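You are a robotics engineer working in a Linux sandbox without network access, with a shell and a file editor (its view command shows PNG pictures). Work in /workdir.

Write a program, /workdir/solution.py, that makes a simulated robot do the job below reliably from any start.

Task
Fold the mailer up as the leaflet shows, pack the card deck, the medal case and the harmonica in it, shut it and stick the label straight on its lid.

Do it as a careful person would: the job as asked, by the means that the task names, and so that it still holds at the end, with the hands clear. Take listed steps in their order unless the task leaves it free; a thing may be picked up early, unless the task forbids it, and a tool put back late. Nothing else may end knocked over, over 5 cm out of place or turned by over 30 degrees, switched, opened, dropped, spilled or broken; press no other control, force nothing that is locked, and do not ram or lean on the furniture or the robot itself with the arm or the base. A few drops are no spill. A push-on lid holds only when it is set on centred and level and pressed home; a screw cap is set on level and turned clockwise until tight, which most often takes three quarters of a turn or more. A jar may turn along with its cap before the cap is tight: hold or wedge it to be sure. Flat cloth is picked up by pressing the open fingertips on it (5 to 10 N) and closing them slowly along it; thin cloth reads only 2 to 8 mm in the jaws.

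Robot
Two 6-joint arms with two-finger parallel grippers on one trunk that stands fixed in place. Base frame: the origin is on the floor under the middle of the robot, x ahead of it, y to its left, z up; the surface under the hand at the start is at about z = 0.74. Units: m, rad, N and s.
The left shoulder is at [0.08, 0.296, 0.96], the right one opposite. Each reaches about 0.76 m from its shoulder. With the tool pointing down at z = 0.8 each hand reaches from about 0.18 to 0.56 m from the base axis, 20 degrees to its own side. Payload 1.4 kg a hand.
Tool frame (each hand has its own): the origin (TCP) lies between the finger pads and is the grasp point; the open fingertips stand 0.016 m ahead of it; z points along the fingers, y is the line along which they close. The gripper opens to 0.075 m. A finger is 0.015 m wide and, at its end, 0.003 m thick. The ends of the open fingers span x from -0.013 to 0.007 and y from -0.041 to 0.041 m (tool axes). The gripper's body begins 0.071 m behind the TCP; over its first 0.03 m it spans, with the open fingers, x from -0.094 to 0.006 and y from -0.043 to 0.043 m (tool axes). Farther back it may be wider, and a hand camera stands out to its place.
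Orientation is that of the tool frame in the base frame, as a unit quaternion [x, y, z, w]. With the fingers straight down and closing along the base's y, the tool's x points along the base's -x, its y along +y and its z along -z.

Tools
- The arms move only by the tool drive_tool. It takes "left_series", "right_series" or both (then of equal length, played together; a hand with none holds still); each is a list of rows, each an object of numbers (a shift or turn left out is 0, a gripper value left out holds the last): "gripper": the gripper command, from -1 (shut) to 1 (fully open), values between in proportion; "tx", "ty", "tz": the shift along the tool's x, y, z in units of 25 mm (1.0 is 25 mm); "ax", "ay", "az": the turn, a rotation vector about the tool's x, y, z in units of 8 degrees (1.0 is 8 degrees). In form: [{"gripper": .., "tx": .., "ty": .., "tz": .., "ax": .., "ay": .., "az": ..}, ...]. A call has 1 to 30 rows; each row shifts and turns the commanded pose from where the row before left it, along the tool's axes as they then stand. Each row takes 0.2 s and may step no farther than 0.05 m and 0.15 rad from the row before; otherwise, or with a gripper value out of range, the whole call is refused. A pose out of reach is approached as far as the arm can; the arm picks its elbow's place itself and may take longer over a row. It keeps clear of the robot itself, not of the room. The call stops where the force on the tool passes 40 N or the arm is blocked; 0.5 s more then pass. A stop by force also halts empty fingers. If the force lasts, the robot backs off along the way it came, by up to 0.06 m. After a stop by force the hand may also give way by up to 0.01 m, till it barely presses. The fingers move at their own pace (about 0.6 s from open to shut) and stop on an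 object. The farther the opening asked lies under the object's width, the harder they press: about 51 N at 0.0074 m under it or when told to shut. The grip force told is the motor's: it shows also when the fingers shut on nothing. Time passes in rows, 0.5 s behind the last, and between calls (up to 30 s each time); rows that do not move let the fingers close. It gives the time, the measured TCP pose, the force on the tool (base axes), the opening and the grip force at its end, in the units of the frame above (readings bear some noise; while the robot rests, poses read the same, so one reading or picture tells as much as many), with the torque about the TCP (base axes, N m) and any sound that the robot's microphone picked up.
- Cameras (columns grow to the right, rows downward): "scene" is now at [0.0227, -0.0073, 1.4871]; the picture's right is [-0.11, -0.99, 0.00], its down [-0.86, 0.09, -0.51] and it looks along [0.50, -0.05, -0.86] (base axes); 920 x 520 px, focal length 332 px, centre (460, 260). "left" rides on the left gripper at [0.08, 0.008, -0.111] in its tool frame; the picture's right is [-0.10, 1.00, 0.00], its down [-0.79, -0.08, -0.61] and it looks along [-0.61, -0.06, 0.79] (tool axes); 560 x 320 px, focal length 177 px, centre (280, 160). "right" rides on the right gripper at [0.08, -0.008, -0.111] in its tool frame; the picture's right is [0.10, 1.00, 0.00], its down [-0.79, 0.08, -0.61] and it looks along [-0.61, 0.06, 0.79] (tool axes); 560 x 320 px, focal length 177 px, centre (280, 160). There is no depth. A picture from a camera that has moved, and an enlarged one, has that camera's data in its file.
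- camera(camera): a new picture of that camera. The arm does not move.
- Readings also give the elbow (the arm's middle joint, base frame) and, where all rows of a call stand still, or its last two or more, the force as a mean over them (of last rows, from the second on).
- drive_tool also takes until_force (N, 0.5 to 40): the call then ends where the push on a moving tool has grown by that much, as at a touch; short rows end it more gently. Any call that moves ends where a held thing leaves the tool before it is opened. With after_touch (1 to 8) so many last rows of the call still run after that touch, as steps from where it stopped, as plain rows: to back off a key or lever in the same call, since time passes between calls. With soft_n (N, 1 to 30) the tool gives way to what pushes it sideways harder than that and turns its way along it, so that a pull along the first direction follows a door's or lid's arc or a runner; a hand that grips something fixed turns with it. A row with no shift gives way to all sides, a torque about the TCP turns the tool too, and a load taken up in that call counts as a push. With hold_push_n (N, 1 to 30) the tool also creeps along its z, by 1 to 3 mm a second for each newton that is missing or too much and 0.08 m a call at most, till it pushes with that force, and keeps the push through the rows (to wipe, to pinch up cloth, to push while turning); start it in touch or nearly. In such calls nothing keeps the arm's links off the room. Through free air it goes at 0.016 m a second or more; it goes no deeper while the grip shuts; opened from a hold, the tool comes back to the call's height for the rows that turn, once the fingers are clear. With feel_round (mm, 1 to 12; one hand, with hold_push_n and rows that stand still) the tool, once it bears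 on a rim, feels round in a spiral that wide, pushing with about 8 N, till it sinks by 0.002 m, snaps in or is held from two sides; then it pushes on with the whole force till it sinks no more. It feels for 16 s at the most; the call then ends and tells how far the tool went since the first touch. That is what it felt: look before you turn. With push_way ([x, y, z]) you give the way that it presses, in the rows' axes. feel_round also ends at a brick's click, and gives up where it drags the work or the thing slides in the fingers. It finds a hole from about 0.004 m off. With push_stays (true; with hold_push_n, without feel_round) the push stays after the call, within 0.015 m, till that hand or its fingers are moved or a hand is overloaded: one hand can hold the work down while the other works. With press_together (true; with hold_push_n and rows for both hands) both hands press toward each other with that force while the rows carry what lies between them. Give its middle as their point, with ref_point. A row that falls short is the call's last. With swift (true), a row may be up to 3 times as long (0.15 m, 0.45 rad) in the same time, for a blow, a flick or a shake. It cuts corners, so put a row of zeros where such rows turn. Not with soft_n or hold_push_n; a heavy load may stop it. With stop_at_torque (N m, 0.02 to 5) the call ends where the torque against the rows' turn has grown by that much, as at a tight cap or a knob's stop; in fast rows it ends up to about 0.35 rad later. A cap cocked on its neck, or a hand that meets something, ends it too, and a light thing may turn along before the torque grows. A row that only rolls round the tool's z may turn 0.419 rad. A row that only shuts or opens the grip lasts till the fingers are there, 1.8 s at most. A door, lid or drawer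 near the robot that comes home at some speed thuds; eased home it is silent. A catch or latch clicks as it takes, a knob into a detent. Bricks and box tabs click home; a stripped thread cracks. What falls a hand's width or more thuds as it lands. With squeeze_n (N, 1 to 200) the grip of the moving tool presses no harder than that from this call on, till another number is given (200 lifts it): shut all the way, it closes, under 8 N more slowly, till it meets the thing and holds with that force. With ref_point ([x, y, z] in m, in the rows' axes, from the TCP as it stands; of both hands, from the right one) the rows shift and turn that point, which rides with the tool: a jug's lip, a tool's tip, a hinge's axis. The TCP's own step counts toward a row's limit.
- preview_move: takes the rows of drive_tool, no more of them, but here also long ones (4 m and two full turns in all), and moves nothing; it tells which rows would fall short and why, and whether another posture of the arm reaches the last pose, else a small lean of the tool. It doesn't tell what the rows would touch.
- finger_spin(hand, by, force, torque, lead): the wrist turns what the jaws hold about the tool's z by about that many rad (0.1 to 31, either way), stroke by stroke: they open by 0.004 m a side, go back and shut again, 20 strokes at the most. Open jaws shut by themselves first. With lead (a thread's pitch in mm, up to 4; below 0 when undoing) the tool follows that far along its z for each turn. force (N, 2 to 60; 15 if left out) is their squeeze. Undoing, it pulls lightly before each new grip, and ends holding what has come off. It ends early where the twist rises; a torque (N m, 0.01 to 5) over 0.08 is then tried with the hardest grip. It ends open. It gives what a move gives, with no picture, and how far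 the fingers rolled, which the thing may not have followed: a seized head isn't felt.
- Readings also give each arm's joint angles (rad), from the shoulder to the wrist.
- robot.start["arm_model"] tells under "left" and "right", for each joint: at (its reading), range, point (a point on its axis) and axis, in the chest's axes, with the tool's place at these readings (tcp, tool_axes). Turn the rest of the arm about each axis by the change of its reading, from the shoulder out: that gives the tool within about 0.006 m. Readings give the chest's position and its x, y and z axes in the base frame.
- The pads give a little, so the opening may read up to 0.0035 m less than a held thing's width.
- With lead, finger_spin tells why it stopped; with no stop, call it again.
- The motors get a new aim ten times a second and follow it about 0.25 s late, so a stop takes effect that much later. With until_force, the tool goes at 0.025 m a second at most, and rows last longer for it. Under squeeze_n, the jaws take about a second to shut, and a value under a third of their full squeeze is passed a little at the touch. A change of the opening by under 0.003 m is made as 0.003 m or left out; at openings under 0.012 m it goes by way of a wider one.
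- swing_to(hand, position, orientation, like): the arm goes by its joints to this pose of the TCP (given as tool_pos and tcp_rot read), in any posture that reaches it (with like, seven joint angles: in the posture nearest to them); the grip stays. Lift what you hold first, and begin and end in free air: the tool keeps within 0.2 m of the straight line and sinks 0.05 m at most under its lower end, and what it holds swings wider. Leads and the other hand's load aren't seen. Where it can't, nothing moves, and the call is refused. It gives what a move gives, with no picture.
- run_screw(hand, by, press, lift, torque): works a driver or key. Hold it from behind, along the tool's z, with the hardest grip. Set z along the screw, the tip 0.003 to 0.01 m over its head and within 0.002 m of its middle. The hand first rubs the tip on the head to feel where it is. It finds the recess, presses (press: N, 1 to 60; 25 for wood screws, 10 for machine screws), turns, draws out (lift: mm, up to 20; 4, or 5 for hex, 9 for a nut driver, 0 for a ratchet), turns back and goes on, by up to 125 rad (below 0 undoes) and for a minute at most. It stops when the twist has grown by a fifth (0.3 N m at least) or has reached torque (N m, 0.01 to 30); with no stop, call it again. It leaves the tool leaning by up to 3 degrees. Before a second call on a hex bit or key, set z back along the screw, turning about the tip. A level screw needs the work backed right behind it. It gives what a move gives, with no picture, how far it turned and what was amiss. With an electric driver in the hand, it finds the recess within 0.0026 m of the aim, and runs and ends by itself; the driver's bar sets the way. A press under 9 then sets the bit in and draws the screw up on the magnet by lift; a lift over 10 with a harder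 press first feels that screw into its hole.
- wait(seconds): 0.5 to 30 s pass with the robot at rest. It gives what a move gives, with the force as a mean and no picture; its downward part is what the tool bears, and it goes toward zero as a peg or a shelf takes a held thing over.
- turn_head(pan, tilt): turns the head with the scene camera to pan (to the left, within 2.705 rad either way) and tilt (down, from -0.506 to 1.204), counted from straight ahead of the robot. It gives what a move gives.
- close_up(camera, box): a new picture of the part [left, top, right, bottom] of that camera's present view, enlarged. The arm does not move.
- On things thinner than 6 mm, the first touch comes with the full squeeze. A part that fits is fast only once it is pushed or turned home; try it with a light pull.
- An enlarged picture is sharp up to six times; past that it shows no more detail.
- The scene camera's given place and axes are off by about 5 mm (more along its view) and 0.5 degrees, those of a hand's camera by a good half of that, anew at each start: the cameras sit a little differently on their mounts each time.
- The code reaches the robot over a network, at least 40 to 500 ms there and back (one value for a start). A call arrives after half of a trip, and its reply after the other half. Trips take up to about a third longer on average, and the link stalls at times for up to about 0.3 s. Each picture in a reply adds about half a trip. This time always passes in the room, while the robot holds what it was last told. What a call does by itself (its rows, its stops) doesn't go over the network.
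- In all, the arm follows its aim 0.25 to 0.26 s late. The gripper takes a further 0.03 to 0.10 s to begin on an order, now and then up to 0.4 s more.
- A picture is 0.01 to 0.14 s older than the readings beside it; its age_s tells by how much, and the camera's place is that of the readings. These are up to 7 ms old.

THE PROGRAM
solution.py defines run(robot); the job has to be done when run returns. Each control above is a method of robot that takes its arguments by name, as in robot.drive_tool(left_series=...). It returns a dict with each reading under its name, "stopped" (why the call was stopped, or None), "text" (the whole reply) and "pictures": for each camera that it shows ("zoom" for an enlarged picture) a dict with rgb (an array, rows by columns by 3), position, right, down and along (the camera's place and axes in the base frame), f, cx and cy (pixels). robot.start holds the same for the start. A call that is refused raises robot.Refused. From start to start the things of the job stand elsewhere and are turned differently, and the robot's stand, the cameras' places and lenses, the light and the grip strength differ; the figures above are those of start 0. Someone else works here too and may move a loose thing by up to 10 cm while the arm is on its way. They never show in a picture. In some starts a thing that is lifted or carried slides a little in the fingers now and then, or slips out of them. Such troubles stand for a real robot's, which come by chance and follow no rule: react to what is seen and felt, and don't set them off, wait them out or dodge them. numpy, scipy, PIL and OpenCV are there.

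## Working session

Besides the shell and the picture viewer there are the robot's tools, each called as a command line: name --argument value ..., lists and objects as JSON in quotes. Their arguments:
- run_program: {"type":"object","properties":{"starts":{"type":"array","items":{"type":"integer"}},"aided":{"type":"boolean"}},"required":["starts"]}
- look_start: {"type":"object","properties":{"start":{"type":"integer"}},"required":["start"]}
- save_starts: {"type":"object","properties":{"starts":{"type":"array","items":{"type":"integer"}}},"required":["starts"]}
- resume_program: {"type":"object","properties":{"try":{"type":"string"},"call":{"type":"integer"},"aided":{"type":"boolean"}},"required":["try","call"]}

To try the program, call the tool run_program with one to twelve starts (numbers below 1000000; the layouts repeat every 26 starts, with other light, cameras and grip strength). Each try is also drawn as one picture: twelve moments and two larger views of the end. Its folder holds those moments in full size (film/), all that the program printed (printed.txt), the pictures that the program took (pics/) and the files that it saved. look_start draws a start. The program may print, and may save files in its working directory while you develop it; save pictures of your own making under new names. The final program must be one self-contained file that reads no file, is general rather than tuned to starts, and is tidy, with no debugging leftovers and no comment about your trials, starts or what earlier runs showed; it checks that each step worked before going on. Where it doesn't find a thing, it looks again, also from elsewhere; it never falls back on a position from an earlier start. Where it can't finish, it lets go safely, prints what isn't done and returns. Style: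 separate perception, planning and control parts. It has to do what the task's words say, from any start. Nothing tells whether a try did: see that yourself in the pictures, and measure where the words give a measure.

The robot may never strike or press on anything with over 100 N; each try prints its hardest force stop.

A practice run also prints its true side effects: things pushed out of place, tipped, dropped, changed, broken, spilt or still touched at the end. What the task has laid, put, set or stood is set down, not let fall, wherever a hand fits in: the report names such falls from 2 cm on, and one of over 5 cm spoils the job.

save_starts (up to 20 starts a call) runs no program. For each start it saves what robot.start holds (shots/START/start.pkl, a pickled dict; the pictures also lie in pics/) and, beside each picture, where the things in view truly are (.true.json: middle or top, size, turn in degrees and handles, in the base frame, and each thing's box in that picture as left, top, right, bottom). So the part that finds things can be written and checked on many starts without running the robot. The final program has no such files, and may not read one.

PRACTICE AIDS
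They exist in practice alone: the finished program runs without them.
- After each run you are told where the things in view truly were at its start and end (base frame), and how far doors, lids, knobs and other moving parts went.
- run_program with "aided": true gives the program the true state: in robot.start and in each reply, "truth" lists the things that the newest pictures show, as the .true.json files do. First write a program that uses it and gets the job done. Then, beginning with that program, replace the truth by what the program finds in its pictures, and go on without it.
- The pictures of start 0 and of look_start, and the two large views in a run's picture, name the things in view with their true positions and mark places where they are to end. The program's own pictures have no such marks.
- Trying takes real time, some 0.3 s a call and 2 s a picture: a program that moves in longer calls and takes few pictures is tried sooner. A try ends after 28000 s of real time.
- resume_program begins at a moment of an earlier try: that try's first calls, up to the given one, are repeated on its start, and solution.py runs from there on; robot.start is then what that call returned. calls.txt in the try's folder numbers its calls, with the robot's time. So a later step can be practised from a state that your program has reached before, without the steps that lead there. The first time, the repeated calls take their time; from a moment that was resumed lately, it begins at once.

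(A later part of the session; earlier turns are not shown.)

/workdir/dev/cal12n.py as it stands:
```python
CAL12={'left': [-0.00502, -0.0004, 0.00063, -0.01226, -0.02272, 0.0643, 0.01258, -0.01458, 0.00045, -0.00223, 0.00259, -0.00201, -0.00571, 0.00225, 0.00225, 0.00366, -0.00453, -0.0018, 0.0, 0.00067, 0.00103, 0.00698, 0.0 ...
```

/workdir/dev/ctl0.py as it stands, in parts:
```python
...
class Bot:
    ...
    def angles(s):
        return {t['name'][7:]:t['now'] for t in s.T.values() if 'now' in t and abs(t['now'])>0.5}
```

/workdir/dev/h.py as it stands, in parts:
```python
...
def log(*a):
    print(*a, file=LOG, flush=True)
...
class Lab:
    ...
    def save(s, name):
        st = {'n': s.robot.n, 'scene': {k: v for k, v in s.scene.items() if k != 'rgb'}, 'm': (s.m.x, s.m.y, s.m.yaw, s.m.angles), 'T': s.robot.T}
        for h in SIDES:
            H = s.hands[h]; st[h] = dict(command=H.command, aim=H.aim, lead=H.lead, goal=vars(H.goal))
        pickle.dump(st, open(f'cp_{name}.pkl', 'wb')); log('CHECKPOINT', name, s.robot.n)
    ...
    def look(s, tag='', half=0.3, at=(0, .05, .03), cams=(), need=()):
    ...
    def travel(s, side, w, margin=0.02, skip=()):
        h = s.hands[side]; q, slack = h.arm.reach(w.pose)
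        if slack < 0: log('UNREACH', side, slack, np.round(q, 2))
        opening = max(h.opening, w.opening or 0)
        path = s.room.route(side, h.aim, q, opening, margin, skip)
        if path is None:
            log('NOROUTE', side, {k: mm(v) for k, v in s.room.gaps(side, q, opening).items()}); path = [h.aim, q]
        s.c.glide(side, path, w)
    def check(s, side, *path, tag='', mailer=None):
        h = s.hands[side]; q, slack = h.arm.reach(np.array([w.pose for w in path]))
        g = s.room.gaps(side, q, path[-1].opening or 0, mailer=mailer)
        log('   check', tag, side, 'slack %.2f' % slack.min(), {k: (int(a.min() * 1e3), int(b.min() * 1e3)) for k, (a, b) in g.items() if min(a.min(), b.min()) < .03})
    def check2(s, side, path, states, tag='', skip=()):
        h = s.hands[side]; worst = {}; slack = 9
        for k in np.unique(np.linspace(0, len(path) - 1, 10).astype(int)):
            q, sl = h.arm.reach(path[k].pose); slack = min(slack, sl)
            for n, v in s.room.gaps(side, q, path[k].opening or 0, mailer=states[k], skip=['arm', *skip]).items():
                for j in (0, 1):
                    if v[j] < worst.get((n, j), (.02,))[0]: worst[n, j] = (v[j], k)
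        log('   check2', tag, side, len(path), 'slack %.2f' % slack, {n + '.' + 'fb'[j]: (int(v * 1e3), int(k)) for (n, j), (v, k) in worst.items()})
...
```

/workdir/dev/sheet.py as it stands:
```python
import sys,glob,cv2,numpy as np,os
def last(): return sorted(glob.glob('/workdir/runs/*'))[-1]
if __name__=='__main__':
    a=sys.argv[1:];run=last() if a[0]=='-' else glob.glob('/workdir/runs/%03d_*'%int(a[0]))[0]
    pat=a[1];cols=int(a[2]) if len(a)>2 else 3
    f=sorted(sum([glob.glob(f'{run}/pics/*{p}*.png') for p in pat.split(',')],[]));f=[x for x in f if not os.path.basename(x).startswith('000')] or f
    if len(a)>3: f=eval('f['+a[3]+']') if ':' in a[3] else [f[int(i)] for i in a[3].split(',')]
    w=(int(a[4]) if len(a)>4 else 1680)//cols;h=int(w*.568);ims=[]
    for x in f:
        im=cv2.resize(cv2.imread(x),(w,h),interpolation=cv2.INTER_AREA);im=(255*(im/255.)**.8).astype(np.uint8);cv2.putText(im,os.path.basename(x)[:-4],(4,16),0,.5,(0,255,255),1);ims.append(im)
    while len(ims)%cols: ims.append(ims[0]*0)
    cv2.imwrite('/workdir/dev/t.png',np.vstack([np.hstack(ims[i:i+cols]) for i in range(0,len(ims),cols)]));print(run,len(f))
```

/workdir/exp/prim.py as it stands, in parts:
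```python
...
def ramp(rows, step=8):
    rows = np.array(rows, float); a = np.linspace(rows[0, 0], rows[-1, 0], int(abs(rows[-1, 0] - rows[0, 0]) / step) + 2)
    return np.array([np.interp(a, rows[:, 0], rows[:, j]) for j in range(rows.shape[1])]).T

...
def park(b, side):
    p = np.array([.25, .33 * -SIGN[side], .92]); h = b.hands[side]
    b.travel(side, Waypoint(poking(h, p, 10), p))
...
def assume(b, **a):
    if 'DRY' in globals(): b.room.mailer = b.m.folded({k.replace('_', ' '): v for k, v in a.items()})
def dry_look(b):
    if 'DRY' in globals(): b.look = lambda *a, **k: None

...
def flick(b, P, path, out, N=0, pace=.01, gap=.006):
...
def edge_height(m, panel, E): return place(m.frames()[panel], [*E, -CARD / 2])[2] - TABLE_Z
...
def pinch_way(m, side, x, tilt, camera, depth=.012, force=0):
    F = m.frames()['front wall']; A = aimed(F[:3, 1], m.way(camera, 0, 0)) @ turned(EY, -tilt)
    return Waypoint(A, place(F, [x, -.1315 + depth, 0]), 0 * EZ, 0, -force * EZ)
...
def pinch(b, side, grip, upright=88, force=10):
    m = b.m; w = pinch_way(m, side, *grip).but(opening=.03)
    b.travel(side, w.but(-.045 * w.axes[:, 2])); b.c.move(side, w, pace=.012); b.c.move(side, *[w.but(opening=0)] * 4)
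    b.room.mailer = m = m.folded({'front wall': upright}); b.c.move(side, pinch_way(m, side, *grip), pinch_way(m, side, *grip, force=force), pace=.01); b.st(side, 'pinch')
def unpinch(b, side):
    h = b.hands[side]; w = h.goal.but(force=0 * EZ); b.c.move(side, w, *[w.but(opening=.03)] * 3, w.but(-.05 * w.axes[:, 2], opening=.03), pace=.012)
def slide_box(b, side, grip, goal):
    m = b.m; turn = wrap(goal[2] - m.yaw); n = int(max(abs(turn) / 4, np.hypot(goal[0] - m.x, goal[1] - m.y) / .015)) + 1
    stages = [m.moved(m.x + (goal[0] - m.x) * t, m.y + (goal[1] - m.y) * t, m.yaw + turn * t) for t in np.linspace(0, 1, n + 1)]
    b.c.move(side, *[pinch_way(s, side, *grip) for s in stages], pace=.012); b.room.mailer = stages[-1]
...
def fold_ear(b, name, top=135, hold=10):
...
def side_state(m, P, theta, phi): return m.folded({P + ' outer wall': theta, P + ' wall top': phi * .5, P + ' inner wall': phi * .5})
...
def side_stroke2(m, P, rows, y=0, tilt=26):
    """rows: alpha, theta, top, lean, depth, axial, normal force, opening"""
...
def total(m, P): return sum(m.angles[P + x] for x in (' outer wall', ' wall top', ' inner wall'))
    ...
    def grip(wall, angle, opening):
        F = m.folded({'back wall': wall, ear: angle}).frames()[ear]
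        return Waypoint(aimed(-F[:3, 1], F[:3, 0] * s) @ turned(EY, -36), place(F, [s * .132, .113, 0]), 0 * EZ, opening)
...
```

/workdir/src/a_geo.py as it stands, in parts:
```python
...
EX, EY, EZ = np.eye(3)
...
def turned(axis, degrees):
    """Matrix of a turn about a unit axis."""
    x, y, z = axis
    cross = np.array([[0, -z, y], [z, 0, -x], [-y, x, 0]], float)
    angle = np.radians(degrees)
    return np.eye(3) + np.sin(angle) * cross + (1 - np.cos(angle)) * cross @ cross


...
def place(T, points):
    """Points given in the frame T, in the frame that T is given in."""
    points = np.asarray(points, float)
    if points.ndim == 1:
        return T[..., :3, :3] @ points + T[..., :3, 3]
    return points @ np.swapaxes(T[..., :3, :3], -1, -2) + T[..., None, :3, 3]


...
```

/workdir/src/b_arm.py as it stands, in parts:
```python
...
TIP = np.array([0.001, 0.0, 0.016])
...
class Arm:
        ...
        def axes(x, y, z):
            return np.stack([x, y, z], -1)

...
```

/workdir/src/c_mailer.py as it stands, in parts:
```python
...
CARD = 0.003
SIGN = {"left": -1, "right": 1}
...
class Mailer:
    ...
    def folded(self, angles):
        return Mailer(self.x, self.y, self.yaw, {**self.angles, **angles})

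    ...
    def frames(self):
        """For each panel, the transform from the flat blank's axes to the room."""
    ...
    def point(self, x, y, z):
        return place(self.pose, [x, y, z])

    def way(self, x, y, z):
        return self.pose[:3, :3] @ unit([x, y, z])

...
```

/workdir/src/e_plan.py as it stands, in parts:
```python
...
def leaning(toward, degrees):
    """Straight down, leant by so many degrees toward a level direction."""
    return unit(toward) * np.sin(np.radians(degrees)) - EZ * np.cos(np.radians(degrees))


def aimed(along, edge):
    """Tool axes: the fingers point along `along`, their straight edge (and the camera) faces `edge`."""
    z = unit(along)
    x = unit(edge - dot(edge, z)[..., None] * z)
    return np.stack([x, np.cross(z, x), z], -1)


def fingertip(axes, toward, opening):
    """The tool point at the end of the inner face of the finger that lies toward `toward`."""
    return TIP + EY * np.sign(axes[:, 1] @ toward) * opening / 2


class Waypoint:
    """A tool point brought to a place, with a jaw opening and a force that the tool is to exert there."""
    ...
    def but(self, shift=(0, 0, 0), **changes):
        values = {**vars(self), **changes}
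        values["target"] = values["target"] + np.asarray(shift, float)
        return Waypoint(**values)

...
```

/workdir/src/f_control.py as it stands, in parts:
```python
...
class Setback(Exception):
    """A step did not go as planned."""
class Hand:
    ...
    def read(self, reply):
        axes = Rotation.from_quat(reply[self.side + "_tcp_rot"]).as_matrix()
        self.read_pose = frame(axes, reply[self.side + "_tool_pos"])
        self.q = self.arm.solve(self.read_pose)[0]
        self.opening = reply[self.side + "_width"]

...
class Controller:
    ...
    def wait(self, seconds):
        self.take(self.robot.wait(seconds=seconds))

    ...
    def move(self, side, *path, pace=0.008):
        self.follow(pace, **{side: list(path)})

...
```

```bash
cd /workdir && for r in 039 043 046; do echo "#### $r"; awk '/^def run\(robot\)/{p=1} p' runs/${r}_start12/solution.py; done; grep -A14 "^def nut_path" runs/043_start12/solution.py | tail -16;  for r in 036 037 038; do echo "#### $r"; awk '/^def run\(robot\)/{p=1} p' runs/${r}_start12/solution.py; done; dev/lg 39 | grep -v TEXT | cut -c1-200 | sed -n 1,32p
```

```text
#### 039
def run(robot):
    b = Lab(robot, CAL12); c = b.c; dry_look(b)
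    straighten(b); b.save('straight')
    if b.m.angles['back wall'] < 80 and 'DRY' not in globals(): return
    side_roll(b, 'left'); b.save('side')
#### 043
def run(robot):
    b = Lab(robot, CAL12); c = b.c; dry_look(b)
    c.move('right', pinch_way(b.m, 'right', .062, 42, 1, force=10))
    c.move('left', b.hands['left'].goal.but(.06 * EZ), pace=.02)
    nutcrack(b, 'left'); b.save('side')
#### 046
def run(robot):
    b = Lab(robot, CAL12); c = b.c; dry_look(b); P = 'left'; s = -1; m = b.m; see = dict(half=.13, at=(s * .11, 0, .04))
    A = aimed(-EZ, m.way(0, -1, 0)) @ turned(EY, -42)
    w = Waypoint(A, m.point(s * .085, .02, .022), TIP, .03); b.check(P, w, w.but(-.01 * EZ))
    c.move(P, w); b.look('tilted', **see); w = w.but(m.way(s, 0, 0) * .01, opening=0); c.settings = {'squeeze_n': 20}; c.move(P, w); c.grip(P, 20); b.st(P); b.look('20N', **see)
    c.grip(P, 4)
    for f in (12, 18, 24):
        c.move(P, w.but(-.008 * EZ, force=-f * EZ)); b.st(P); b.look('down', **see)
    b.save('sq5')
    w = w.but(target=place(c.hands[P].pose, TIP)); c.move(P, w); b.look('eased', **see); c.move(P, *[w.but(opening=.016)] * 3); b.look('open', **see); c.move(P, *[w.but(opening=.03)] * 3); b.look('open', **see); b.save('sq4')
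def nut_path(m, P, theta0, phi0, y=.005, tilt=26):
    s = SIGN[P]; inward = m.way(-s, 0, 0); cam = m.way(0, -1, 0); path, states = [], []
    def add(st, outer, lean, opening):
        A = aimed(leaning(inward, lean), cam) @ turned(EY, -tilt)
        path.append(Waypoint(A, outer, fingertip(A, -inward, opening), opening)); states.append(st)
    for alpha, theta, gap, lift in ramp([(theta0 + phi0, theta0, .005, .007), (theta0 + phi0 + 8, theta0 + 8, 0, .007), (90 + phi0, 90, -.002, .006), (210, 90, -.002, 0)], 8):
        st = side_state(m, P, theta, alpha - theta); F = st.frames()
        outer = place(F[P + ' outer wall'], [s * .148, y, -CARD / 2 - gap]); inner = place(F[P + ' inner wall'], [s * .215, y, -CARD / 2 - lift])
        d = inner - outer; add(st, outer, min(62, np.degrees(np.arctan2(d[2], d @ inward))), np.linalg.norm(d))
    for phi, z in ((130, .046), (140, .038), (150, .03), (158, .022), (165, .018)):
        d = np.radians(180 - phi); add(side_state(m, P, 90, phi), m.point(s * .098, y, z), 0, .0084 + (.074 - z) * np.tan(d) + .0015 / np.cos(d))
    return path, states
def nutcrack(b, P):
    s = SIGN[P]; m = b.m; see = dict(half=.13, at=(s * .11, 0, .04))
    path, st = nut_path(m, P, m.angles[P + ' outer wall'], m.angles[P + ' wall top'] + m.angles[P + ' inner wall'])
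#### 036
def run(robot):
    b = Lab(robot, CAL12); c = b.c; dry_look(b)
    c.move('right', b.hands['right'].goal.but(force=-16 * EZ))
    fold_ear(b, 'left back ear', 140); b.save('ear2')
    if b.m.angles['left back ear'] < 78 or b.m.angles['back wall'] < 79: return
    unpinch(b, 'right'); pinch(b, 'right', (.062, 42, 1), force=16); b.look('held'); b.save('held')
    side_roll(b, 'left'); b.save('side')
#### 037
def run(robot):
    b = Lab(robot, CAL12); c = b.c; dry_look(b)
    straighten(b)
    if b.m.angles['back wall'] < 79 and 'DRY' not in globals(): return
    unpinch(b, 'right'); b.look('free'); pinch(b, 'right', (.062, 42, 1), force=16); b.look('held'); b.save('held')
    side_roll(b, 'left'); b.save('side')
#### 038
def run(robot):
    b = Lab(robot, CAL12); c = b.c; dry_look(b)
    unpinch(b, 'right'); b.look('free'); pinch(b, 'right', (.062, 42, 1), force=16); b.look('held'); b.save('held')
    straighten(b); b.save('straight')
    if b.m.angles['back wall'] < 80 and 'DRY' not in globals(): return
    side_roll(b, 'left'); b.save('side')
/workdir/runs/039_start12
 97 upright    l at=[-92.   17.8  51.5] miss=[-1.7  1.5  0.5] F=[-0.1 -1.  -1.1] Fr=[ 0.6 -1.8 -3.4] w=2.2
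  LOOK 98  0.402 0.037 -90.0 tilt 0 {'FW': 88.0, 'BW': 88.7, 'LFE': 89.5, 'LBE': 92.0, 'RBE?': -4.5}
  LOOK 101 rest 0.402 0.037 -90.0 tilt 0 {'FW': 88.1, 'BW': 82.1, 'LFE': 89.5, 'LBE': 82.2, 'RBE?': -4.5}
CHECKPOINT straight 101
104 push       l at=[-246.4   -1.7   -1.5] miss=[-2.3  1.7 -0.7] F=[ 4.7  0.5 -2.3] Fr=[ 4.4  1.6 -4.2] w=48.5
105 lift       l at=[-196.    -4.4   83.8] miss=[-10.5   4.4   0.7] F=[-0.7 -1.1  2.6] Fr=[1.1 0.1 1. ] w=48.0
  LOOK 106 part 0.402 0.037 -90.0 tilt 0 {'FW': 88.1, 'BW': 81.4, 'LID': 1.5, 'LFE': 89.5, 'LBE': 82.2, 'LWT': 2.1, 'LIW': -1.6, 'RBE?': -4.5}
109 push       l at=[-249.3   -3.6   -1.7] miss=[ 0.6  3.6 -0.2] F=[ 5.2  1.3 -3.7] Fr=[ 4.2  1.4 -5.6] w=48.5
110 lift       l at=[-205.4   -3.6   80.5] miss=[-2.   3.6  2.5] F=[ 1.6 -0.5  1.3] Fr=[ 1.4 -1.5 -1.5] w=48.2
  LOOK 111 part 0.402 0.037 -90.0 tilt 0 {'FW': 88.1, 'BW': 81.4, 'LID': 1.5, 'LFE': 89.5, 'LBE': 82.2, 'LOW': 24.3, 'LWT': 18.1, 'LIW': 13.0, 'RBE?': -4.5}
112 nom 120    l at=[-78.4  -1.5 104.8] miss=[-4.8  1.5  0.2] F=[ 1.4 -1.1  0.4] Fr=[ 3.1  0.6 -0.6] w=48.2
  LOOK 113  0.402 0.037 -90.0 tilt 0 {'FW': 88.1, 'BW': 80.6, 'LFE': 90.0, 'LBE': 90.1, 'LOW': 90.3, 'LWT': 19.2, 'LIW': 11.1, 'RBE?': -4.5}
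114 nom 155    l at=[-65.1  -1.7  90. ] miss=[-3.6  1.7  2.4] F=[ 0.4 -1.  -1.3] Fr=[ 1.2  0.7 -4.7] w=48.0
  LOOK 115  0.402 0.037 -90.0 tilt 0 {'FW': 88.1, 'BW': 80.8, 'LFE': 90.1, 'LBE': 90.3, 'LOW': 90.3, 'LWT': 49.7, 'LIW': 12.4, 'RBE?': -4.5}
116 nom 188    l at=[-65.4  -1.7  66.7] miss=[2.5 1.7 5. ] F=[-1.  -1.1 -2.1] Fr=[-1.5 -1.2 -4.3] w=48.0
  LOOK 117  0.402 0.037 -90.0 tilt 0 {'FW': 88.1, 'BW': 81.8, 'LFE': 90.1, 'LBE': 89.2, 'LOW': 88.4, 'LWT': 75.0, 'LIW': 31.4, 'RBE?': -4.5}
CHECKPOINT flat 118
119 nom 205    l at=[-66.1  -1.8  60.7] miss=[1.6 1.8 2.9] F=[-1.3 -0.8 -3.1] Fr=[-2.  -2.  -3.6] w=39.6
  LOOK 120  0.402 0.037 -90.0 tilt 0 {'FW': 88.1, 'BW': 82.0, 'LFE': 90.0, 'LBE': 89.1, 'LOW': 87.7, 'LWT': 81.1, 'LIW': 36.0, 'RBE?': -4.5}
121 nom 230    l at=[-70.7  -1.9  47.5] miss=[1.1 1.9 4.9] F=[-2.6 -1.2 -1.1] Fr=[-3.5 -3.  -1.6] w=19.7
  LOOK 122  0.402 0.037 -90.0 tilt 0 {'FW': 88.1, 'BW': 82.2, 'LFE': 90.0, 'LBE': 89.2, 'LOW': 88.4, 'LWT': 80.7, 'LIW': 58.1, 'RBE?': -4.5}
123 nom 245    l at=[-78.7  -3.1  38.7] miss=[5.  3.1 4. ] F=[-2.8 -0.9 -1.7] Fr=[-1.4  0.5 -2.7] w=11.5
  LOOK 124  0.402 0.037 -90.0 tilt 0 {'FW': 88.1, 'BW': 82.4, 'LFE': 90.0, 'LBE': 89.3, 'LOW': 88.9, 'LWT': 79.9, 'LIW': 77.4, 'RBE?': -4.5}
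125 nom 258    l at=[-85.2  -4.   33.5] miss=[6.1 4.  1.8] F=[-3.7  0.1 -3.3] Fr=[-2.  -0.5 -3.6] w=8.4
  LOOK 126  0.402 0.037 -90.0 tilt 0 {'FW': 88.1, 'BW': 82.6, 'LFE': 89.5, 'LBE': 89.4, 'LOW': 89.2, 'LWT': 79.7, 'LIW': 89.6, 'RBE?': -4.5}
127 nom 271    l at=[-87.3  -4.7  30.5] miss=[-2.6  4.7 -3. ] F=[-6.8  1.5 -4.8] Fr=[-5.5  2.3 -5.8] w=3.6
  LOOK 128  0.402 0.038 -90.0 tilt 0 {'FW': 88.1, 'BW': 82.7, 'LFE': 89.5, 'LBE': 89.4, 'LOW': 89.2, 'LWT': 79.1, 'LIW': 90.6, 'RBE?': -4.5}
129 force      l at=[-87.4  -4.7  29.6] miss=[-1.5  4.7 -2.1] F=[-9.7  1.4 -8.2] Fr=[-8.3  0.6 -7.7] w=3.6
  LOOK 130  0.402 0.038 -90.0 tilt 0 {'FW': 88.1, 'BW': 82.8, 'LFE': 89.5, 'LBE': 89.4, 'LOW': 89.2, 'LWT': 79.0, 'LIW': 90.7, 'RBE?': -4.5}
131 force      l at=[-96.7  -7.4  26.3] miss=[7.8 7.4 1.2] F=[-11.4   0.5  -7.9] Fr=[-11.5   1.7  -9.9] w=3.4
  LOOK 132  0.402 0.047 -89.0 tilt 0 {'FW': 87.3, 'BW': 82.9, 'LFE': 89.5, 'LBE': 89.4, 'LOW': 89.2, 'LWT': 78.0, 'LIW': 92.3, 'RBE?': -4.5}
```

View /workdir/runs/047_start12/pics/269_zoom.png

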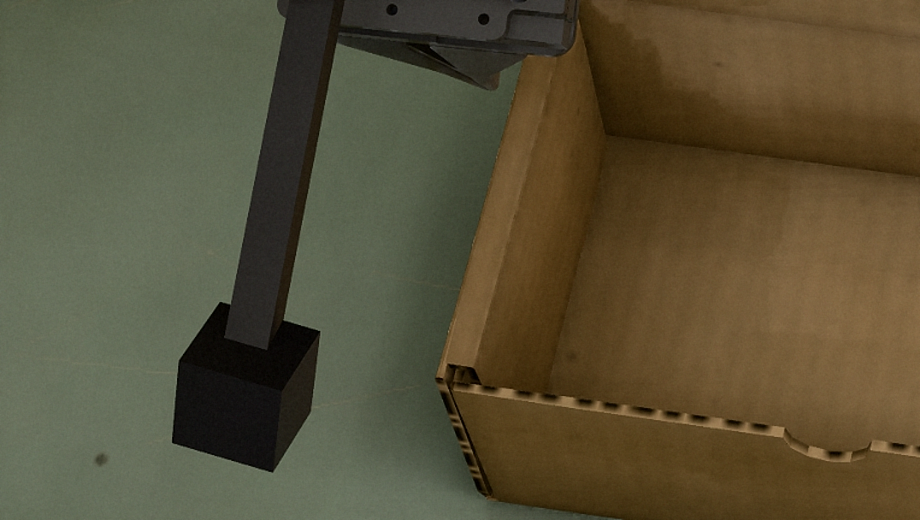

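```bash
cd /workdir && cat > exp/p2.py <<'EOF'
def roll2(b, P, top=215, hold=12):
    s = SIGN[P]; see = dict(half=.13, at=(s * .11, 0, .04)); inner = P + ' inner wall'
    for k in range(4):
        m = b.m; out = m.way(s, 0, 0); th = m.angles[P + ' outer wall']; a = total(m, P)
        h = edge_height(m, inner, (s * .2487, 0)); flat = h < .008; d = 0 if flat else min(.016, h - .003); lean = 10 if flat else 24; N = 5
        rows = [(a, th, m.angles[P + ' wall top'], lean, d, N, 0, .048)] + [r for r in [(25, 13, 6, lean, d, N, 1, .048), (45, 30, 8, 24, d + .005, N * .5, 1, .048), (62, 48, 8, 28, .042, 0, 1.3, .048), (104, 90, 8, 28, .042, 0, 1.5, .048), (120, 90, 20, 28, .042, 0, 4, .048), (188, 90, 86, 20, .042, 0, 5, .048),
            (205, 90, 88, 10, .042, -1, 5, .04)] if r[0] > a + 5]
        path, st = side_stroke2(m, P, rows); b.check2(P, path, st, 'side'); b.check(P, *path)
        A = np.array([total(x, P) for x in st]); n = np.argmax(A > 50)
        if flat: dz = flick(b, P, path[:n], out)
        else:
            w = path[0].but(force=0 * EZ); b.travel(P, w.but(out * .02 + .005 * EZ)); b.c.move(P, w.but(out * .008), w); b.c.move(P, *path[:n + 1], pace=.012)
        b.look('part', **see, need={inner: 5})
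        if total(b.m, P) > 25 or 'DRY' in globals(): break
    else: raise Setback('flick')
    b.c.move(P, *path[n:], pace=.012); b.st(P, 'rolled'); b.look(**see); b.c.wait(hold)
    w = path[-1].but(force=0 * EZ); b.c.move(P, w, w.but(-out * .01 + .03 * EZ), w.but(out * .0 + .11 * EZ), pace=.015); b.look('rest', **see)
    assume(b, **{P + '_outer_wall': 50, P + '_wall_top': 47, P + '_inner_wall': 20})
def nut2(m, P, theta0, phi0, y=.008):
    s = SIGN[P]; inward = m.way(-s, 0, 0); cam = m.way(0, -1, 0); path, states = [], []
    def add(st, outer, lean, opening, tilt):
        A = aimed(leaning(inward, lean), cam) @ turned(EY, -tilt)
        path.append(Waypoint(A, outer, fingertip(A, -inward, opening), opening)); states.append(st)
    for alpha, theta, gap, lift in ramp([(theta0 + phi0, theta0, .005, .007), (theta0 + phi0 + 8, theta0 + 8, 0, .007), (90 + phi0, 90, -.002, .006), (max(210, 95 + phi0), 90, -.002, 0)], 8):
        st = side_state(m, P, theta, alpha - theta); F = st.frames()
        outer = place(F[P + ' outer wall'], [s * .148, y, -CARD / 2 - gap]); inner = place(F[P + ' inner wall'], [s * .215, y, -CARD / 2 - lift])
        d = inner - outer; add(st, outer, min(62, np.degrees(np.arctan2(d[2], d @ inward))), np.linalg.norm(d), 26)
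    for phi, z, tilt in ((130, .046, 28), (140, .038, 32), (150, .03, 36), (158, .024, 40), (165, .021, 42)):
        d = np.radians(180 - phi); add(side_state(m, P, 90, phi), m.point(s * .098, y, z), 0, .0084 + (.074 - z) * np.tan(d) + .0015 / np.cos(d), tilt)
    return path, states
def crack(b, P):
    s = SIGN[P]; m = b.m; c = b.c; see = dict(half=.13, at=(s * .11, 0, .04))
    path, st = nut2(m, P, m.angles[P + ' outer wall'], m.angles[P + ' wall top'] + m.angles[P + ' inner wall'])
    b.check2(P, path, st, 'nut'); b.check(P, *path); log('   check', [(int(w.opening * 1e3), int(np.degrees(np.arccos(-w.axes[2, 2])))) for w in path])
    b.travel(P, path[0].but(-.045 * path[0].axes[:, 2]))
    for part in np.array_split(np.arange(len(path)), 4):
        c.move(P, *[path[i] for i in part], pace=.008); b.st(P, 'nom %d' % total(st[part[-1]], P)); b.look(**see)
        if b.m.angles[P + ' wall top'] < 35 and 'DRY' not in globals(): raise Setback('top')
    w = Waypoint(path[-1].axes, m.point(s * .095, .008, .021), TIP, 0); c.settings = {'squeeze_n': 15}; c.move(P, w); c.grip(P, 15); b.st(P); b.look('15N', **see); b.save('sq')
    c.grip(P, 4)
    for f in (12, 20):
        c.move(P, w.but(-.008 * EZ, force=-f * EZ)); b.st(P); b.look('down', **see)
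    w = w.but(target=place(c.hands[P].pose, TIP)); c.settings = {'squeeze_n': 200}; c.move(P, w, *[w.but(opening=.024)] * 3, w.but(.01 * EZ, opening=.024), w.but(.09 * EZ, opening=.024), pace=.012); b.look('open', **see)
def seat(b, P):
    s = SIGN[P]; m = b.m; c = b.c; see = dict(half=.13, at=(s * .11, 0, .04))
    w = Waypoint(aimed(-EZ, m.way(0, -1, 0)) @ turned(EY, -25), m.point(s * .0935, 0, .077), TIP + EX * .005, 0); b.check(P, w)
    b.travel(P, w.but(.015 * EZ)); c.move(P, w, w.but(force=-22 * EZ)); b.st(P); c.wait(8); c.move(P, w, w.but(.04 * EZ)); b.look('seated', **see)
EOF
cat > exp/right1.py <<'EOF'
def run(robot):
    b = Lab(robot, CAL12); c = b.c; dry_look(b)
    park(b, 'right'); grip = (-.055, 42, -1); pinch(b, 'left', grip, force=0); slide_box(b, 'left', grip, (.40, -.03, -90))
    c.move('left', pinch_way(b.m, 'left', *grip, force=14)); b.look('held'); b.save('held')
    fold_ear(b, 'right back ear', 140); fold_ear(b, 'right front ear', 142); b.save('ears')
    if min(b.m.angles['right back ear'], b.m.angles['right front ear']) < 75: return
    roll2(b, 'right'); b.save('rolled'); crack(b, 'right'); b.save('cracked')
    if b.m.angles['right outer wall'] < 85 and 'DRY' not in globals(): return
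    seat(b, 'right'); unpinch(b, 'left'); park(b, 'left'); park(b, 'right'); b.look('box', half=.2); b.save('box')
EOF
dev/mk prim+p2+right1 12 47:side
```

```text
   check ear right back ear margin 0.001 t 0.5 [[-0.3, 0.1, -0.9], [-0.4, 0.3, -0.9]] [[-0.2, -1.0, -0.0], [-0.9, -0.2, 0.4]]
   check ear right front ear margin 0.008 t 0.7 [[-0.5, 0.3, -0.8], [-0.6, 0.3, -0.7]] [[-0.8, -0.6, 0.2], [-0.7, -0.7, 0.3]]
   check2 side right 53 slack 0.75 {'table.f': (0, 0), 'mailer.f': (0, 17), 'mailer.b': (10, 52)}
   check  right slack 0.75 {'table': (1, 68), 'feeder': (22, 43), 'mailer': (-2, 10)}
   check2 nut right 18 slack 0.56 {'feeder.f': (3, 0), 'mailer.f': (-7, 17), 'mailer.b': (7, 11), 'table.f': (19, 17)}
   check  right slack 0.56 {'table': (19, 45), 'feeder': (11, 20), 'mailer': (-11, -19)}
   check [(65, 65), (62, 65), (62, 65), (61, 65), (61, 65), (60, 60), (58, 55), (56, 50), (53, 46), (50, 41), (46, 37), (43, 32), (39, 29), (44, 27), (40, 32), (35, 36), (30, 40), (24, 42)]
   check  right slack 1.08 {'mailer': (0, 8)}
 rows 562
resume runs/047_start12 call 215
```

```bash
cd /workdir && sed -i 's/(.40, -.03, -90)/(.39, .0, -90)/' exp/right1.py && dev/mk prim+p2+right1 12 47:side
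```

```text
   check ear right back ear margin 0.006 t 0.6 [[-0.7, -0.1, -0.7], [-0.6, 0.3, -0.7]] [[0.4, -0.9, -0.3], [-0.4, -0.9, -0.0]]
   check ear right front ear margin 0.008 t 0.8 [[-0.5, 0.3, -0.8], [-0.6, 0.3, -0.7]] [[-0.8, -0.6, 0.2], [-0.7, -0.7, 0.3]]
   check2 side right 53 slack 0.71 {'table.f': (0, 0), 'mailer.f': (0, 17), 'mailer.b': (10, 52)}
   check  right slack 0.71 {'table': (1, 68), 'feeder': (28, 49), 'mailer': (-2, 10)}
   check2 nut right 18 slack 0.61 {'mailer.f': (-7, 17), 'mailer.b': (7, 11), 'table.f': (19, 17)}
   check  right slack 0.61 {'table': (19, 45), 'mailer': (-11, -19)}
   check [(65, 65), (62, 65), (62, 65), (61, 65), (61, 65), (60, 60), (58, 55), (56, 50), (53, 46), (50, 41), (46, 37), (43, 32), (39, 29), (44, 27), (40, 32), (35, 36), (30, 40), (24, 42)]
   check  right slack 1.05 {'mailer': (0, 8)}
 rows 522
resume runs/047_start12 call 215
```

resume_program --try "047_start12" --call 215 --aided true

```text
start 12: the program crashed; ended at 658 s after 40 calls; force stops 0; side effects: keepsake box front is still touched; keepsake box right front ear is still touched; keepsake box right inner is still touched; picture: runs/048_start12/film.png
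truly, at the start (base frame, m): mailer middle [0.41, 0.033, 0.741], turned -87.0 degrees; card deck middle [0.47, 0.441, 0.748], turned -139.0 degrees; mailer inside top [0.414, 0.033, 0.743], turned -87.0 degrees; medal case middle [0.597, 0.334, 0.748], turned -174.0 degrees; harmonica middle [0.296, -0.266, 0.748], turned -151.0 degrees; label middle [0.524, -0.319, 0.815], turned -88.0 degrees; mailer left front ear middle [0.31, 0.15, 0.741], turned to -0.0 degrees (shut 90.0, open 0.0); mailer left wall top middle [0.402, 0.208, 0.741], turned to 0.0 degrees (shut 90.0, open 0.0); mailer left inner wall middle [0.4, 0.247, 0.741], turned to 0.0 degrees (shut 90.0, open 0.0); mailer left outer wall middle [0.403, 0.168, 0.741], turned to -0.0 degrees (shut 90.0, open 0.0); mailer right front ear middle [0.321, -0.093, 0.741], turned to -0.0 degrees (shut 90.0, open 0.0); mailer front wall middle [0.315, 0.029, 0.741], turned to -0.0 degrees (shut 90.0, open 0.0); mailer left back ear middle [0.498, 0.159, 0.741], turned to 0.0 degrees (shut 90.0, open 0.0); mailer right outer wall middle [0.416, -0.102, 0.741], turned to -0.0 degrees (shut 90.0, open 0.0); mailer right wall top middle [0.418, -0.142, 0.741], turned to 0.0 degrees (shut 90.0, open 0.0); mailer back wall middle [0.505, 0.037, 0.741], turned to -0.0 degrees (shut 90.0, open 0.0)
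truly, at the end (base frame, m): mailer middle [0.393, 0.007, 0.742], turned -86.0 degrees; card deck middle [0.47, 0.441, 0.748], turned -139.0 degrees; mailer inside top [0.397, 0.007, 0.743], turned -86.0 degrees; medal case middle [0.597, 0.334, 0.748], turned -174.0 degrees; harmonica middle [0.296, -0.279, 0.748], turned -154.0 degrees; label middle [0.524, -0.319, 0.815], turned -88.0 degrees; mailer right inner wall middle [0.404, -0.136, 0.778], turned to 15.3 degrees (shut 90.0, open 0.0); mailer right front ear middle [0.365, -0.102, 0.777], turned to 62.9 degrees (shut 90.0, open 0.0); mailer left front ear middle [0.353, 0.099, 0.778], turned to 89.5 degrees (shut 90.0, open 0.0); mailer right outer wall middle [0.403, -0.127, 0.744], turned to 3.6 degrees (shut 90.0, open 0.0); mailer front wall middle [0.333, 0.002, 0.778], turned to 89.4 degrees (shut 90.0, open 0.0); mailer right wall top middle [0.406, -0.162, 0.749], turned to 114.8 degrees (shut 90.0, open 0.0); mailer left wall top middle [0.385, 0.102, 0.815], turned to 90.7 degrees (shut 90.0, open 0.0); mailer left outer wall middle [0.385, 0.105, 0.779], turned to 89.6 degrees (shut 90.0, open 0.0); mailer right lid wing middle [0.462, -0.103, 0.872], turned to -0.0 degrees (shut 90.0, open 0.0); mailer back wall middle [0.452, 0.012, 0.778], turned to 89.7 degrees (shut 90.0, open 0.0)
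truly, parts that move: mailer left front ear turns from 90 (shut) to 0 (open) degrees: -0 at the start, -0 to 90 on the way, 89.5 at the end; mailer left wall top turns from 90 (shut) to 0 (open) degrees: 0 at the start, 0 to 91.8 on the way, 90.7 at the end; mailer left inner wall turns from 90 (shut) to 0 (open) degrees: 0 at the start, 0 to 102.6 on the way, 88.8 at the end; mailer left outer wall turns from 90 (shut) to 0 (open) degrees: -0 at the start, -0 to 90.3 on the way, 89.6 at the end; mailer right front ear turns from 90 (shut) to 0 (open) degrees: -0 at the start, -0.8 to 150 on the way, 62.9 at the end; mailer front wall turns from 90 (shut) to 0 (open) degrees: -0 at the start, -0 to 89.4 on the way, 89.4 at the end; mailer left back ear turns from 90 (shut) to 0 (open) degrees: 0 at the start, 0 to 90 on the way, 89.5 at the end; mailer right outer wall turns from 90 (shut) to 0 (open) degrees: -0 at the start, -0 to 90.3 on the way, 3.6 at the end
Traceback (most recent call last):
  File "solution.py", line 1256, in run
    roll2(b, 'right'); b.save('rolled'); crack(b, 'right'); b.save('cracked')
                                         ~~~~~^^^^^^^^^^^^
  File "solution.py", line 1238, in crack
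    c.move(P, *[path[i] for i in part], pace=.008); b.st(P, 'nom %d' % total(st[part[-1]], P)); b.look(**see)
    ~~~~~~^^^^^^^^^^^^^^^^^^^^^^^^^^^^^^^^^^^^^^^^
  File "solution.py", line 693, in move
    self.follow(pace, **{side: list(path)})
    ~~~~~~~~~~~^^^^^^^^^^^^^^^^^^^^^^^^^^^^
  File "solution.py", line 640, in follow
    self.play({side: (*self.hands[side].motor_aims(path), path) for side, path in fine.items()})
    ~~~~~~~~~^^^^^^^^^^^^^^^^^^^^^^^^^^^^^^^^^^^^^^^^^^^^^^^^^^^^^^^^^^^^^^^^^^^^^^^^^^^^^^^^^^^
  File "solution.py", line 678, in play
    raise Setback("a move was stopped: " + reply["stopped"])
<run_path>.Setback: a move was stopped: stopped in row 3 (right hand): the held thing left the tool; the commanded pose is now the measured one
```

```bash
cd /workdir; dev/lg 48 | cut -c1-220; python3 dev/sheet.py 48 zoom 3 "0:12" 1380
```

```text
/workdir/runs/048_start12
220 pinch      l at=[-54.6 -63.1  58.4] miss=[-0.4  2.   2.1] F=[-1.8 -0.9  3.7] Fr=[-0.7  0.5  0.5] w=2.4
  LOOK 223 held 0.386 0.001 -90.0 tilt 0 {'FW': 88.5, 'BW': 89.8, 'LFE': 89.5, 'LBE': 89.5, 'LOW': 89.6, 'LWT': 90.8, 'LIW': 88.6, 'RBE?': 2.4}
CHECKPOINT held 223
226 ear end    r at=[62.2 30.7 14.7] miss=[ 0.1 -2.1 -1.7] F=[-1.8  1.5 -0.5] Fr=[-1.5  0.7 -2.4] w=0.0
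  LOOK 227  0.386 0.001 -90.0 tilt 0 {'FW': 88.5, 'BW': 89.8, 'LFE': 89.5, 'LBE': 89.5, 'LOW': 89.6, 'LWT': 90.8, 'LIW': 88.6, 'RBE': 136.5}
  LOOK 230 rest 0.386 0.001 -90.0 tilt 0 {'FW': 88.5, 'BW': 89.1, 'LFE': 89.5, 'LBE?': 89.5, 'LOW': 89.6, 'LWT': 90.8, 'LIW': 88.6, 'RBE': 81.2}
232 ear end    r at=[ 60.7 -35.9  15.8] miss=[ 0.6  4.8 -0. ] F=[-1.3 -0.7  0.3] Fr=[-0.7 -0.5 -1.9] w=0.0
  LOOK 233  0.386 0.001 -90.0 tilt 0 {'FW': 88.5, 'BW': 90.0, 'LFE': 89.5, 'LBE': 89.5, 'LOW': 89.6, 'LWT': 90.8, 'LIW': 88.7, 'RFE': 149.9, 'RBE': 81.2}
  LOOK 236 rest 0.386 0.001 -90.0 tilt 0 {'FW': 88.6, 'BW': 90.9, 'LFE': 89.5, 'LBE': 89.5, 'LOW': 89.6, 'LWT': 90.8, 'LIW': 88.7, 'RFE': 89.4, 'RBE?': 81.2}
CHECKPOINT ears 236
239 push       r at=[246.1  -4.1  -0.8] miss=[ 2.7  4.1 -0.2] F=[-4.7  1.5 -3.9] Fr=[-4.9  0.3 -0.7] w=48.0
240 lift       r at=[203.3  -3.7  86.8] miss=[ 3.1  3.7 -1.9] F=[-2.2  0.5 -0.1] Fr=[-2.1 -2.7  1.6] w=48.0
  LOOK 241 part 0.386 0.001 -90.0 tilt 0 {'FW': 88.6, 'BW': 89.7, 'LID': -3.2, 'LFE': 89.5, 'LBE': 89.5, 'LOW': 89.6, 'LWT': 90.8, 'LIW': 88.7, 'RFE?': 89.4, 'RBE?': 81.2, 'ROW': 27.0, 'RWT': 15.7, 'RIW': 13.5}
243 rolled     r at=[67.1 -1.7 63.2] miss=[-2.1  1.7 -0.6] F=[ 0.6  0.6 -6.6] Fr=[-1.   0.  -6.6] w=39.4
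  LOOK 244  0.386 0.001 -90.0 tilt 0 {'FW': 88.6, 'BW': 88.8, 'LID?': -3.2, 'LFE': 89.5, 'LBE?': 89.5, 'LOW': 89.6, 'LWT': 90.8, 'LIW': 88.7, 'RFE': 89.3, 'RBE': 89.2, 'ROW': 85.8, 'RWT': 89.3, 'RIW': 22.7}
  LOOK 247 rest 0.386 0.001 -90.0 tilt 0 {'FW': 88.6, 'BW': 88.6, 'LFE': 89.5, 'LBE': 89.5, 'LOW': 89.6, 'LWT': 90.8, 'LIW': 88.7, 'RFE?': 89.3, 'RBE?': 89.2, 'ROW?': 85.8, 'RWT?': 89.3, 'RIW?': 22.7}
CHECKPOINT rolled 247
249 nom 203    r at=[108.2   6.9  67.7] miss=[ -8.9   1.1 -17.9] F=[ -7.1   6.3 -16.6] Fr=[ -8.8   7.4 -16.8] w=50.4
  LOOK 250  0.392 0.007 -86.0 tilt 0 {'FW': 88.3, 'BW': 89.5, 'LFE': 89.5, 'LBE?': 89.5, 'LOW': 89.6, 'LWT': 90.7, 'LIW': 88.7, 'RFE': 89.2, 'RBE': 86.9, 'ROW': 45.9, 'RWT': 102.8, 'RIW': 12.0}
251 nom 220    r at=[113.2  -6.1  67.1] miss=[ -9.4   0.8 -21.1] F=[ -1.7   4.5 -12.9] Fr=[ -3.5   5.4 -11.3] w=43.9
  LOOK 252  0.393 0.007 -86.0 tilt 0 {'FW': 88.3, 'BW': 90.7, 'LFE': 89.5, 'LBE?': 89.5, 'LOW': 89.6, 'LWT': 90.7, 'LIW': 88.7, 'RFE': 89.1, 'RBE': 85.1, 'ROW': 45.3, 'RWT': 102.3, 'RIW': 12.9}
253 nom 240    r at=[134.1  -7.   48.7] miss=[-30.3   0.7 -18.7] F=[ -4.3   4.6 -11.5] Fr=[ -5.5   1.8 -10.7] w=35.8
  LOOK 254  0.393 0.007 -86.0 tilt 0 {'FW': 88.5, 'BW': 91.1, 'LFE': 89.5, 'LBE?': 89.5, 'LOW': 89.6, 'LWT': 90.7, 'LIW': 88.8, 'RFE': 77.7, 'RBE': 80.7, 'ROW': 14.6, 'RWT': 115.3, 'RIW': 13.7}
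   TEXT 255 stopped in row 3 (right hand): the held thing left the tool; the commanded pose is now the measured one
   STOP 255 stopped in row 3 (right hand): the held thing left the tool; the commanded pose is now the measured one
/workdir/runs/048_start12 12
```

View /workdir/dev/t.png

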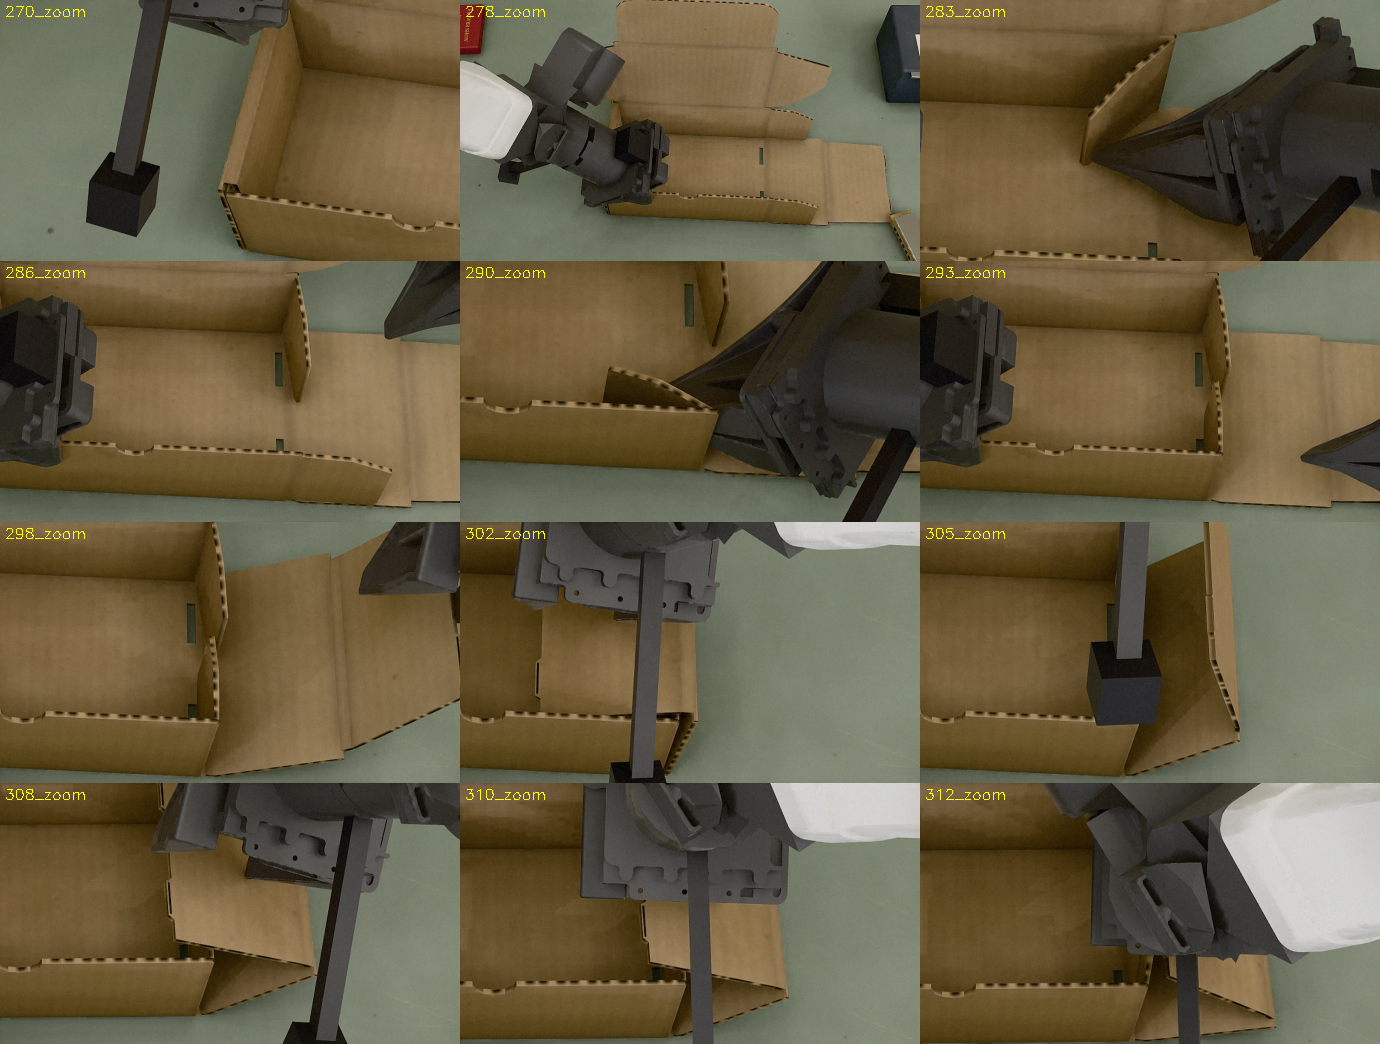

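```bash
cd /workdir && cat > exp/right2.py <<'EOF'
def run(robot):
    b = Lab(robot, CAL12); c = b.c; dry_look(b); P = 'right'
    w = b.hands[P].goal; c.move(P, w.but(b.m.way(1, 0, 0) * .1 + .02 * EZ), pace=.02)
    b.room.mailer = b.m.folded({P + ' outer wall': 50, P + ' wall top': 50, P + ' inner wall': 12})
    b.look('rest', half=.13, at=(.13, 0, .04), need={P + ' outer wall': 50, P + ' wall top': 50, P + ' inner wall': 12})
    crack(b, 'right'); b.save('cracked')
    if b.m.angles['right outer wall'] < 85 and 'DRY' not in globals(): return
    seat(b, 'right'); unpinch(b, 'left'); park(b, 'left'); park(b, 'right'); b.look('box', half=.2); b.save('box')
EOF
dev/mk prim+p2+right2 12 48:rolled
```

```text
   check2 nut right 19 slack 0.59 {'mailer.f': (-6, 0), 'mailer.b': (10, 12), 'table.f': (19, 18)}
   check  right slack 0.59 {'table': (19, 45), 'mailer': (-12, -13)}
   check [(66, 65), (63, 65), (63, 65), (62, 65), (62, 65), (62, 64), (60, 59), (58, 54), (55, 49), (52, 45), (49, 40), (46, 36), (42, 32), (39, 29), (44, 27), (40, 32), (35, 36), (30, 40), (24, 42)]
   check  right slack 1.05 {'mailer': (3, 13)}
 rows 222
resume runs/048_start12 call 247
```

```bash
cd /workdir && python3 - <<'EOF'
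s=open('exp/p2.py').read()
a=s.index('def nut2'); b=s.index('def crack')
s=s[:a]+'''def nut2(m, P, theta0, phi0, y=.008):
    s = SIGN[P]; inward = m.way(-s, 0, 0); cam = m.way(0, -1, 0); path, states = [], []; cap = np.interp(phi0, [70, 100], [42, 62])
    def add(st, at, toward, lean, opening, tilt):
        A = aimed(leaning(inward, lean), cam) @ turned(EY, -tilt)
        path.append(Waypoint(A, at, fingertip(A, toward, opening), opening)); states.append(st)
    for alpha, theta, gap, lift in ramp([(theta0 + phi0, theta0, .005, .007), (theta0 + phi0 + 8, theta0 + 8, 0, .007), (90 + phi0, 90, -.002, .006), (max(210, 95 + phi0), 90, -.002, 0)], 8):
        phi = alpha - theta; top = min(phi * .8, 50 + phi * .25)
        st = m.folded({P + ' outer wall': theta, P + ' wall top': top, P + ' inner wall': phi - top}); F = st.frames()
        outer = place(F[P + ' outer wall'], [s * .148, y, -CARD / 2 - gap]); inner = place(F[P + ' inner wall'], [s * .212, y, -CARD / 2]); up = -F[P + ' inner wall'][:3, 2]
        d = inner + up * lift - outer; want = np.degrees(np.arctan2(d[2], d @ inward))
        add(st, inner + up * (lift * np.clip((cap - want) / 8 + 1, 0, 1) + max(gap, 0)), inward, min(cap, want), np.linalg.norm(d), 26)
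    for phi, z, tilt in ((130, .046, 28), (140, .038, 32), (150, .03, 36), (158, .024, 40), (165, .021, 42)):
        d = np.radians(180 - phi); add(side_state(m, P, 90, phi), m.point(s * .098, y, z), -inward, 0, .0084 + (.074 - z) * np.tan(d) + .0015 / np.cos(d), tilt)
    return path, states
'''+s[b:]
open('exp/p2.py','w').write(s)
EOF
dev/mk prim+p2+right2 12 48:rolled
```

```text
   check2 nut right 19 slack 0.68 {'mailer.f': (-2, 10), 'mailer.b': (10, 12), 'table.f': (19, 18)}
   check  right slack 0.68 {'table': (19, 45), 'mailer': (-12, -13)}
   check [(63, 48), (60, 48), (60, 48), (59, 48), (59, 48), (59, 48), (57, 48), (55, 48), (52, 48), (49, 44), (47, 39), (44, 36), (40, 32), (37, 29), (44, 27), (40, 32), (35, 36), (30, 40), (24, 42)]
   check  right slack 1.05 {'mailer': (3, 13)}
 rows 218
resume runs/048_start12 call 247
```

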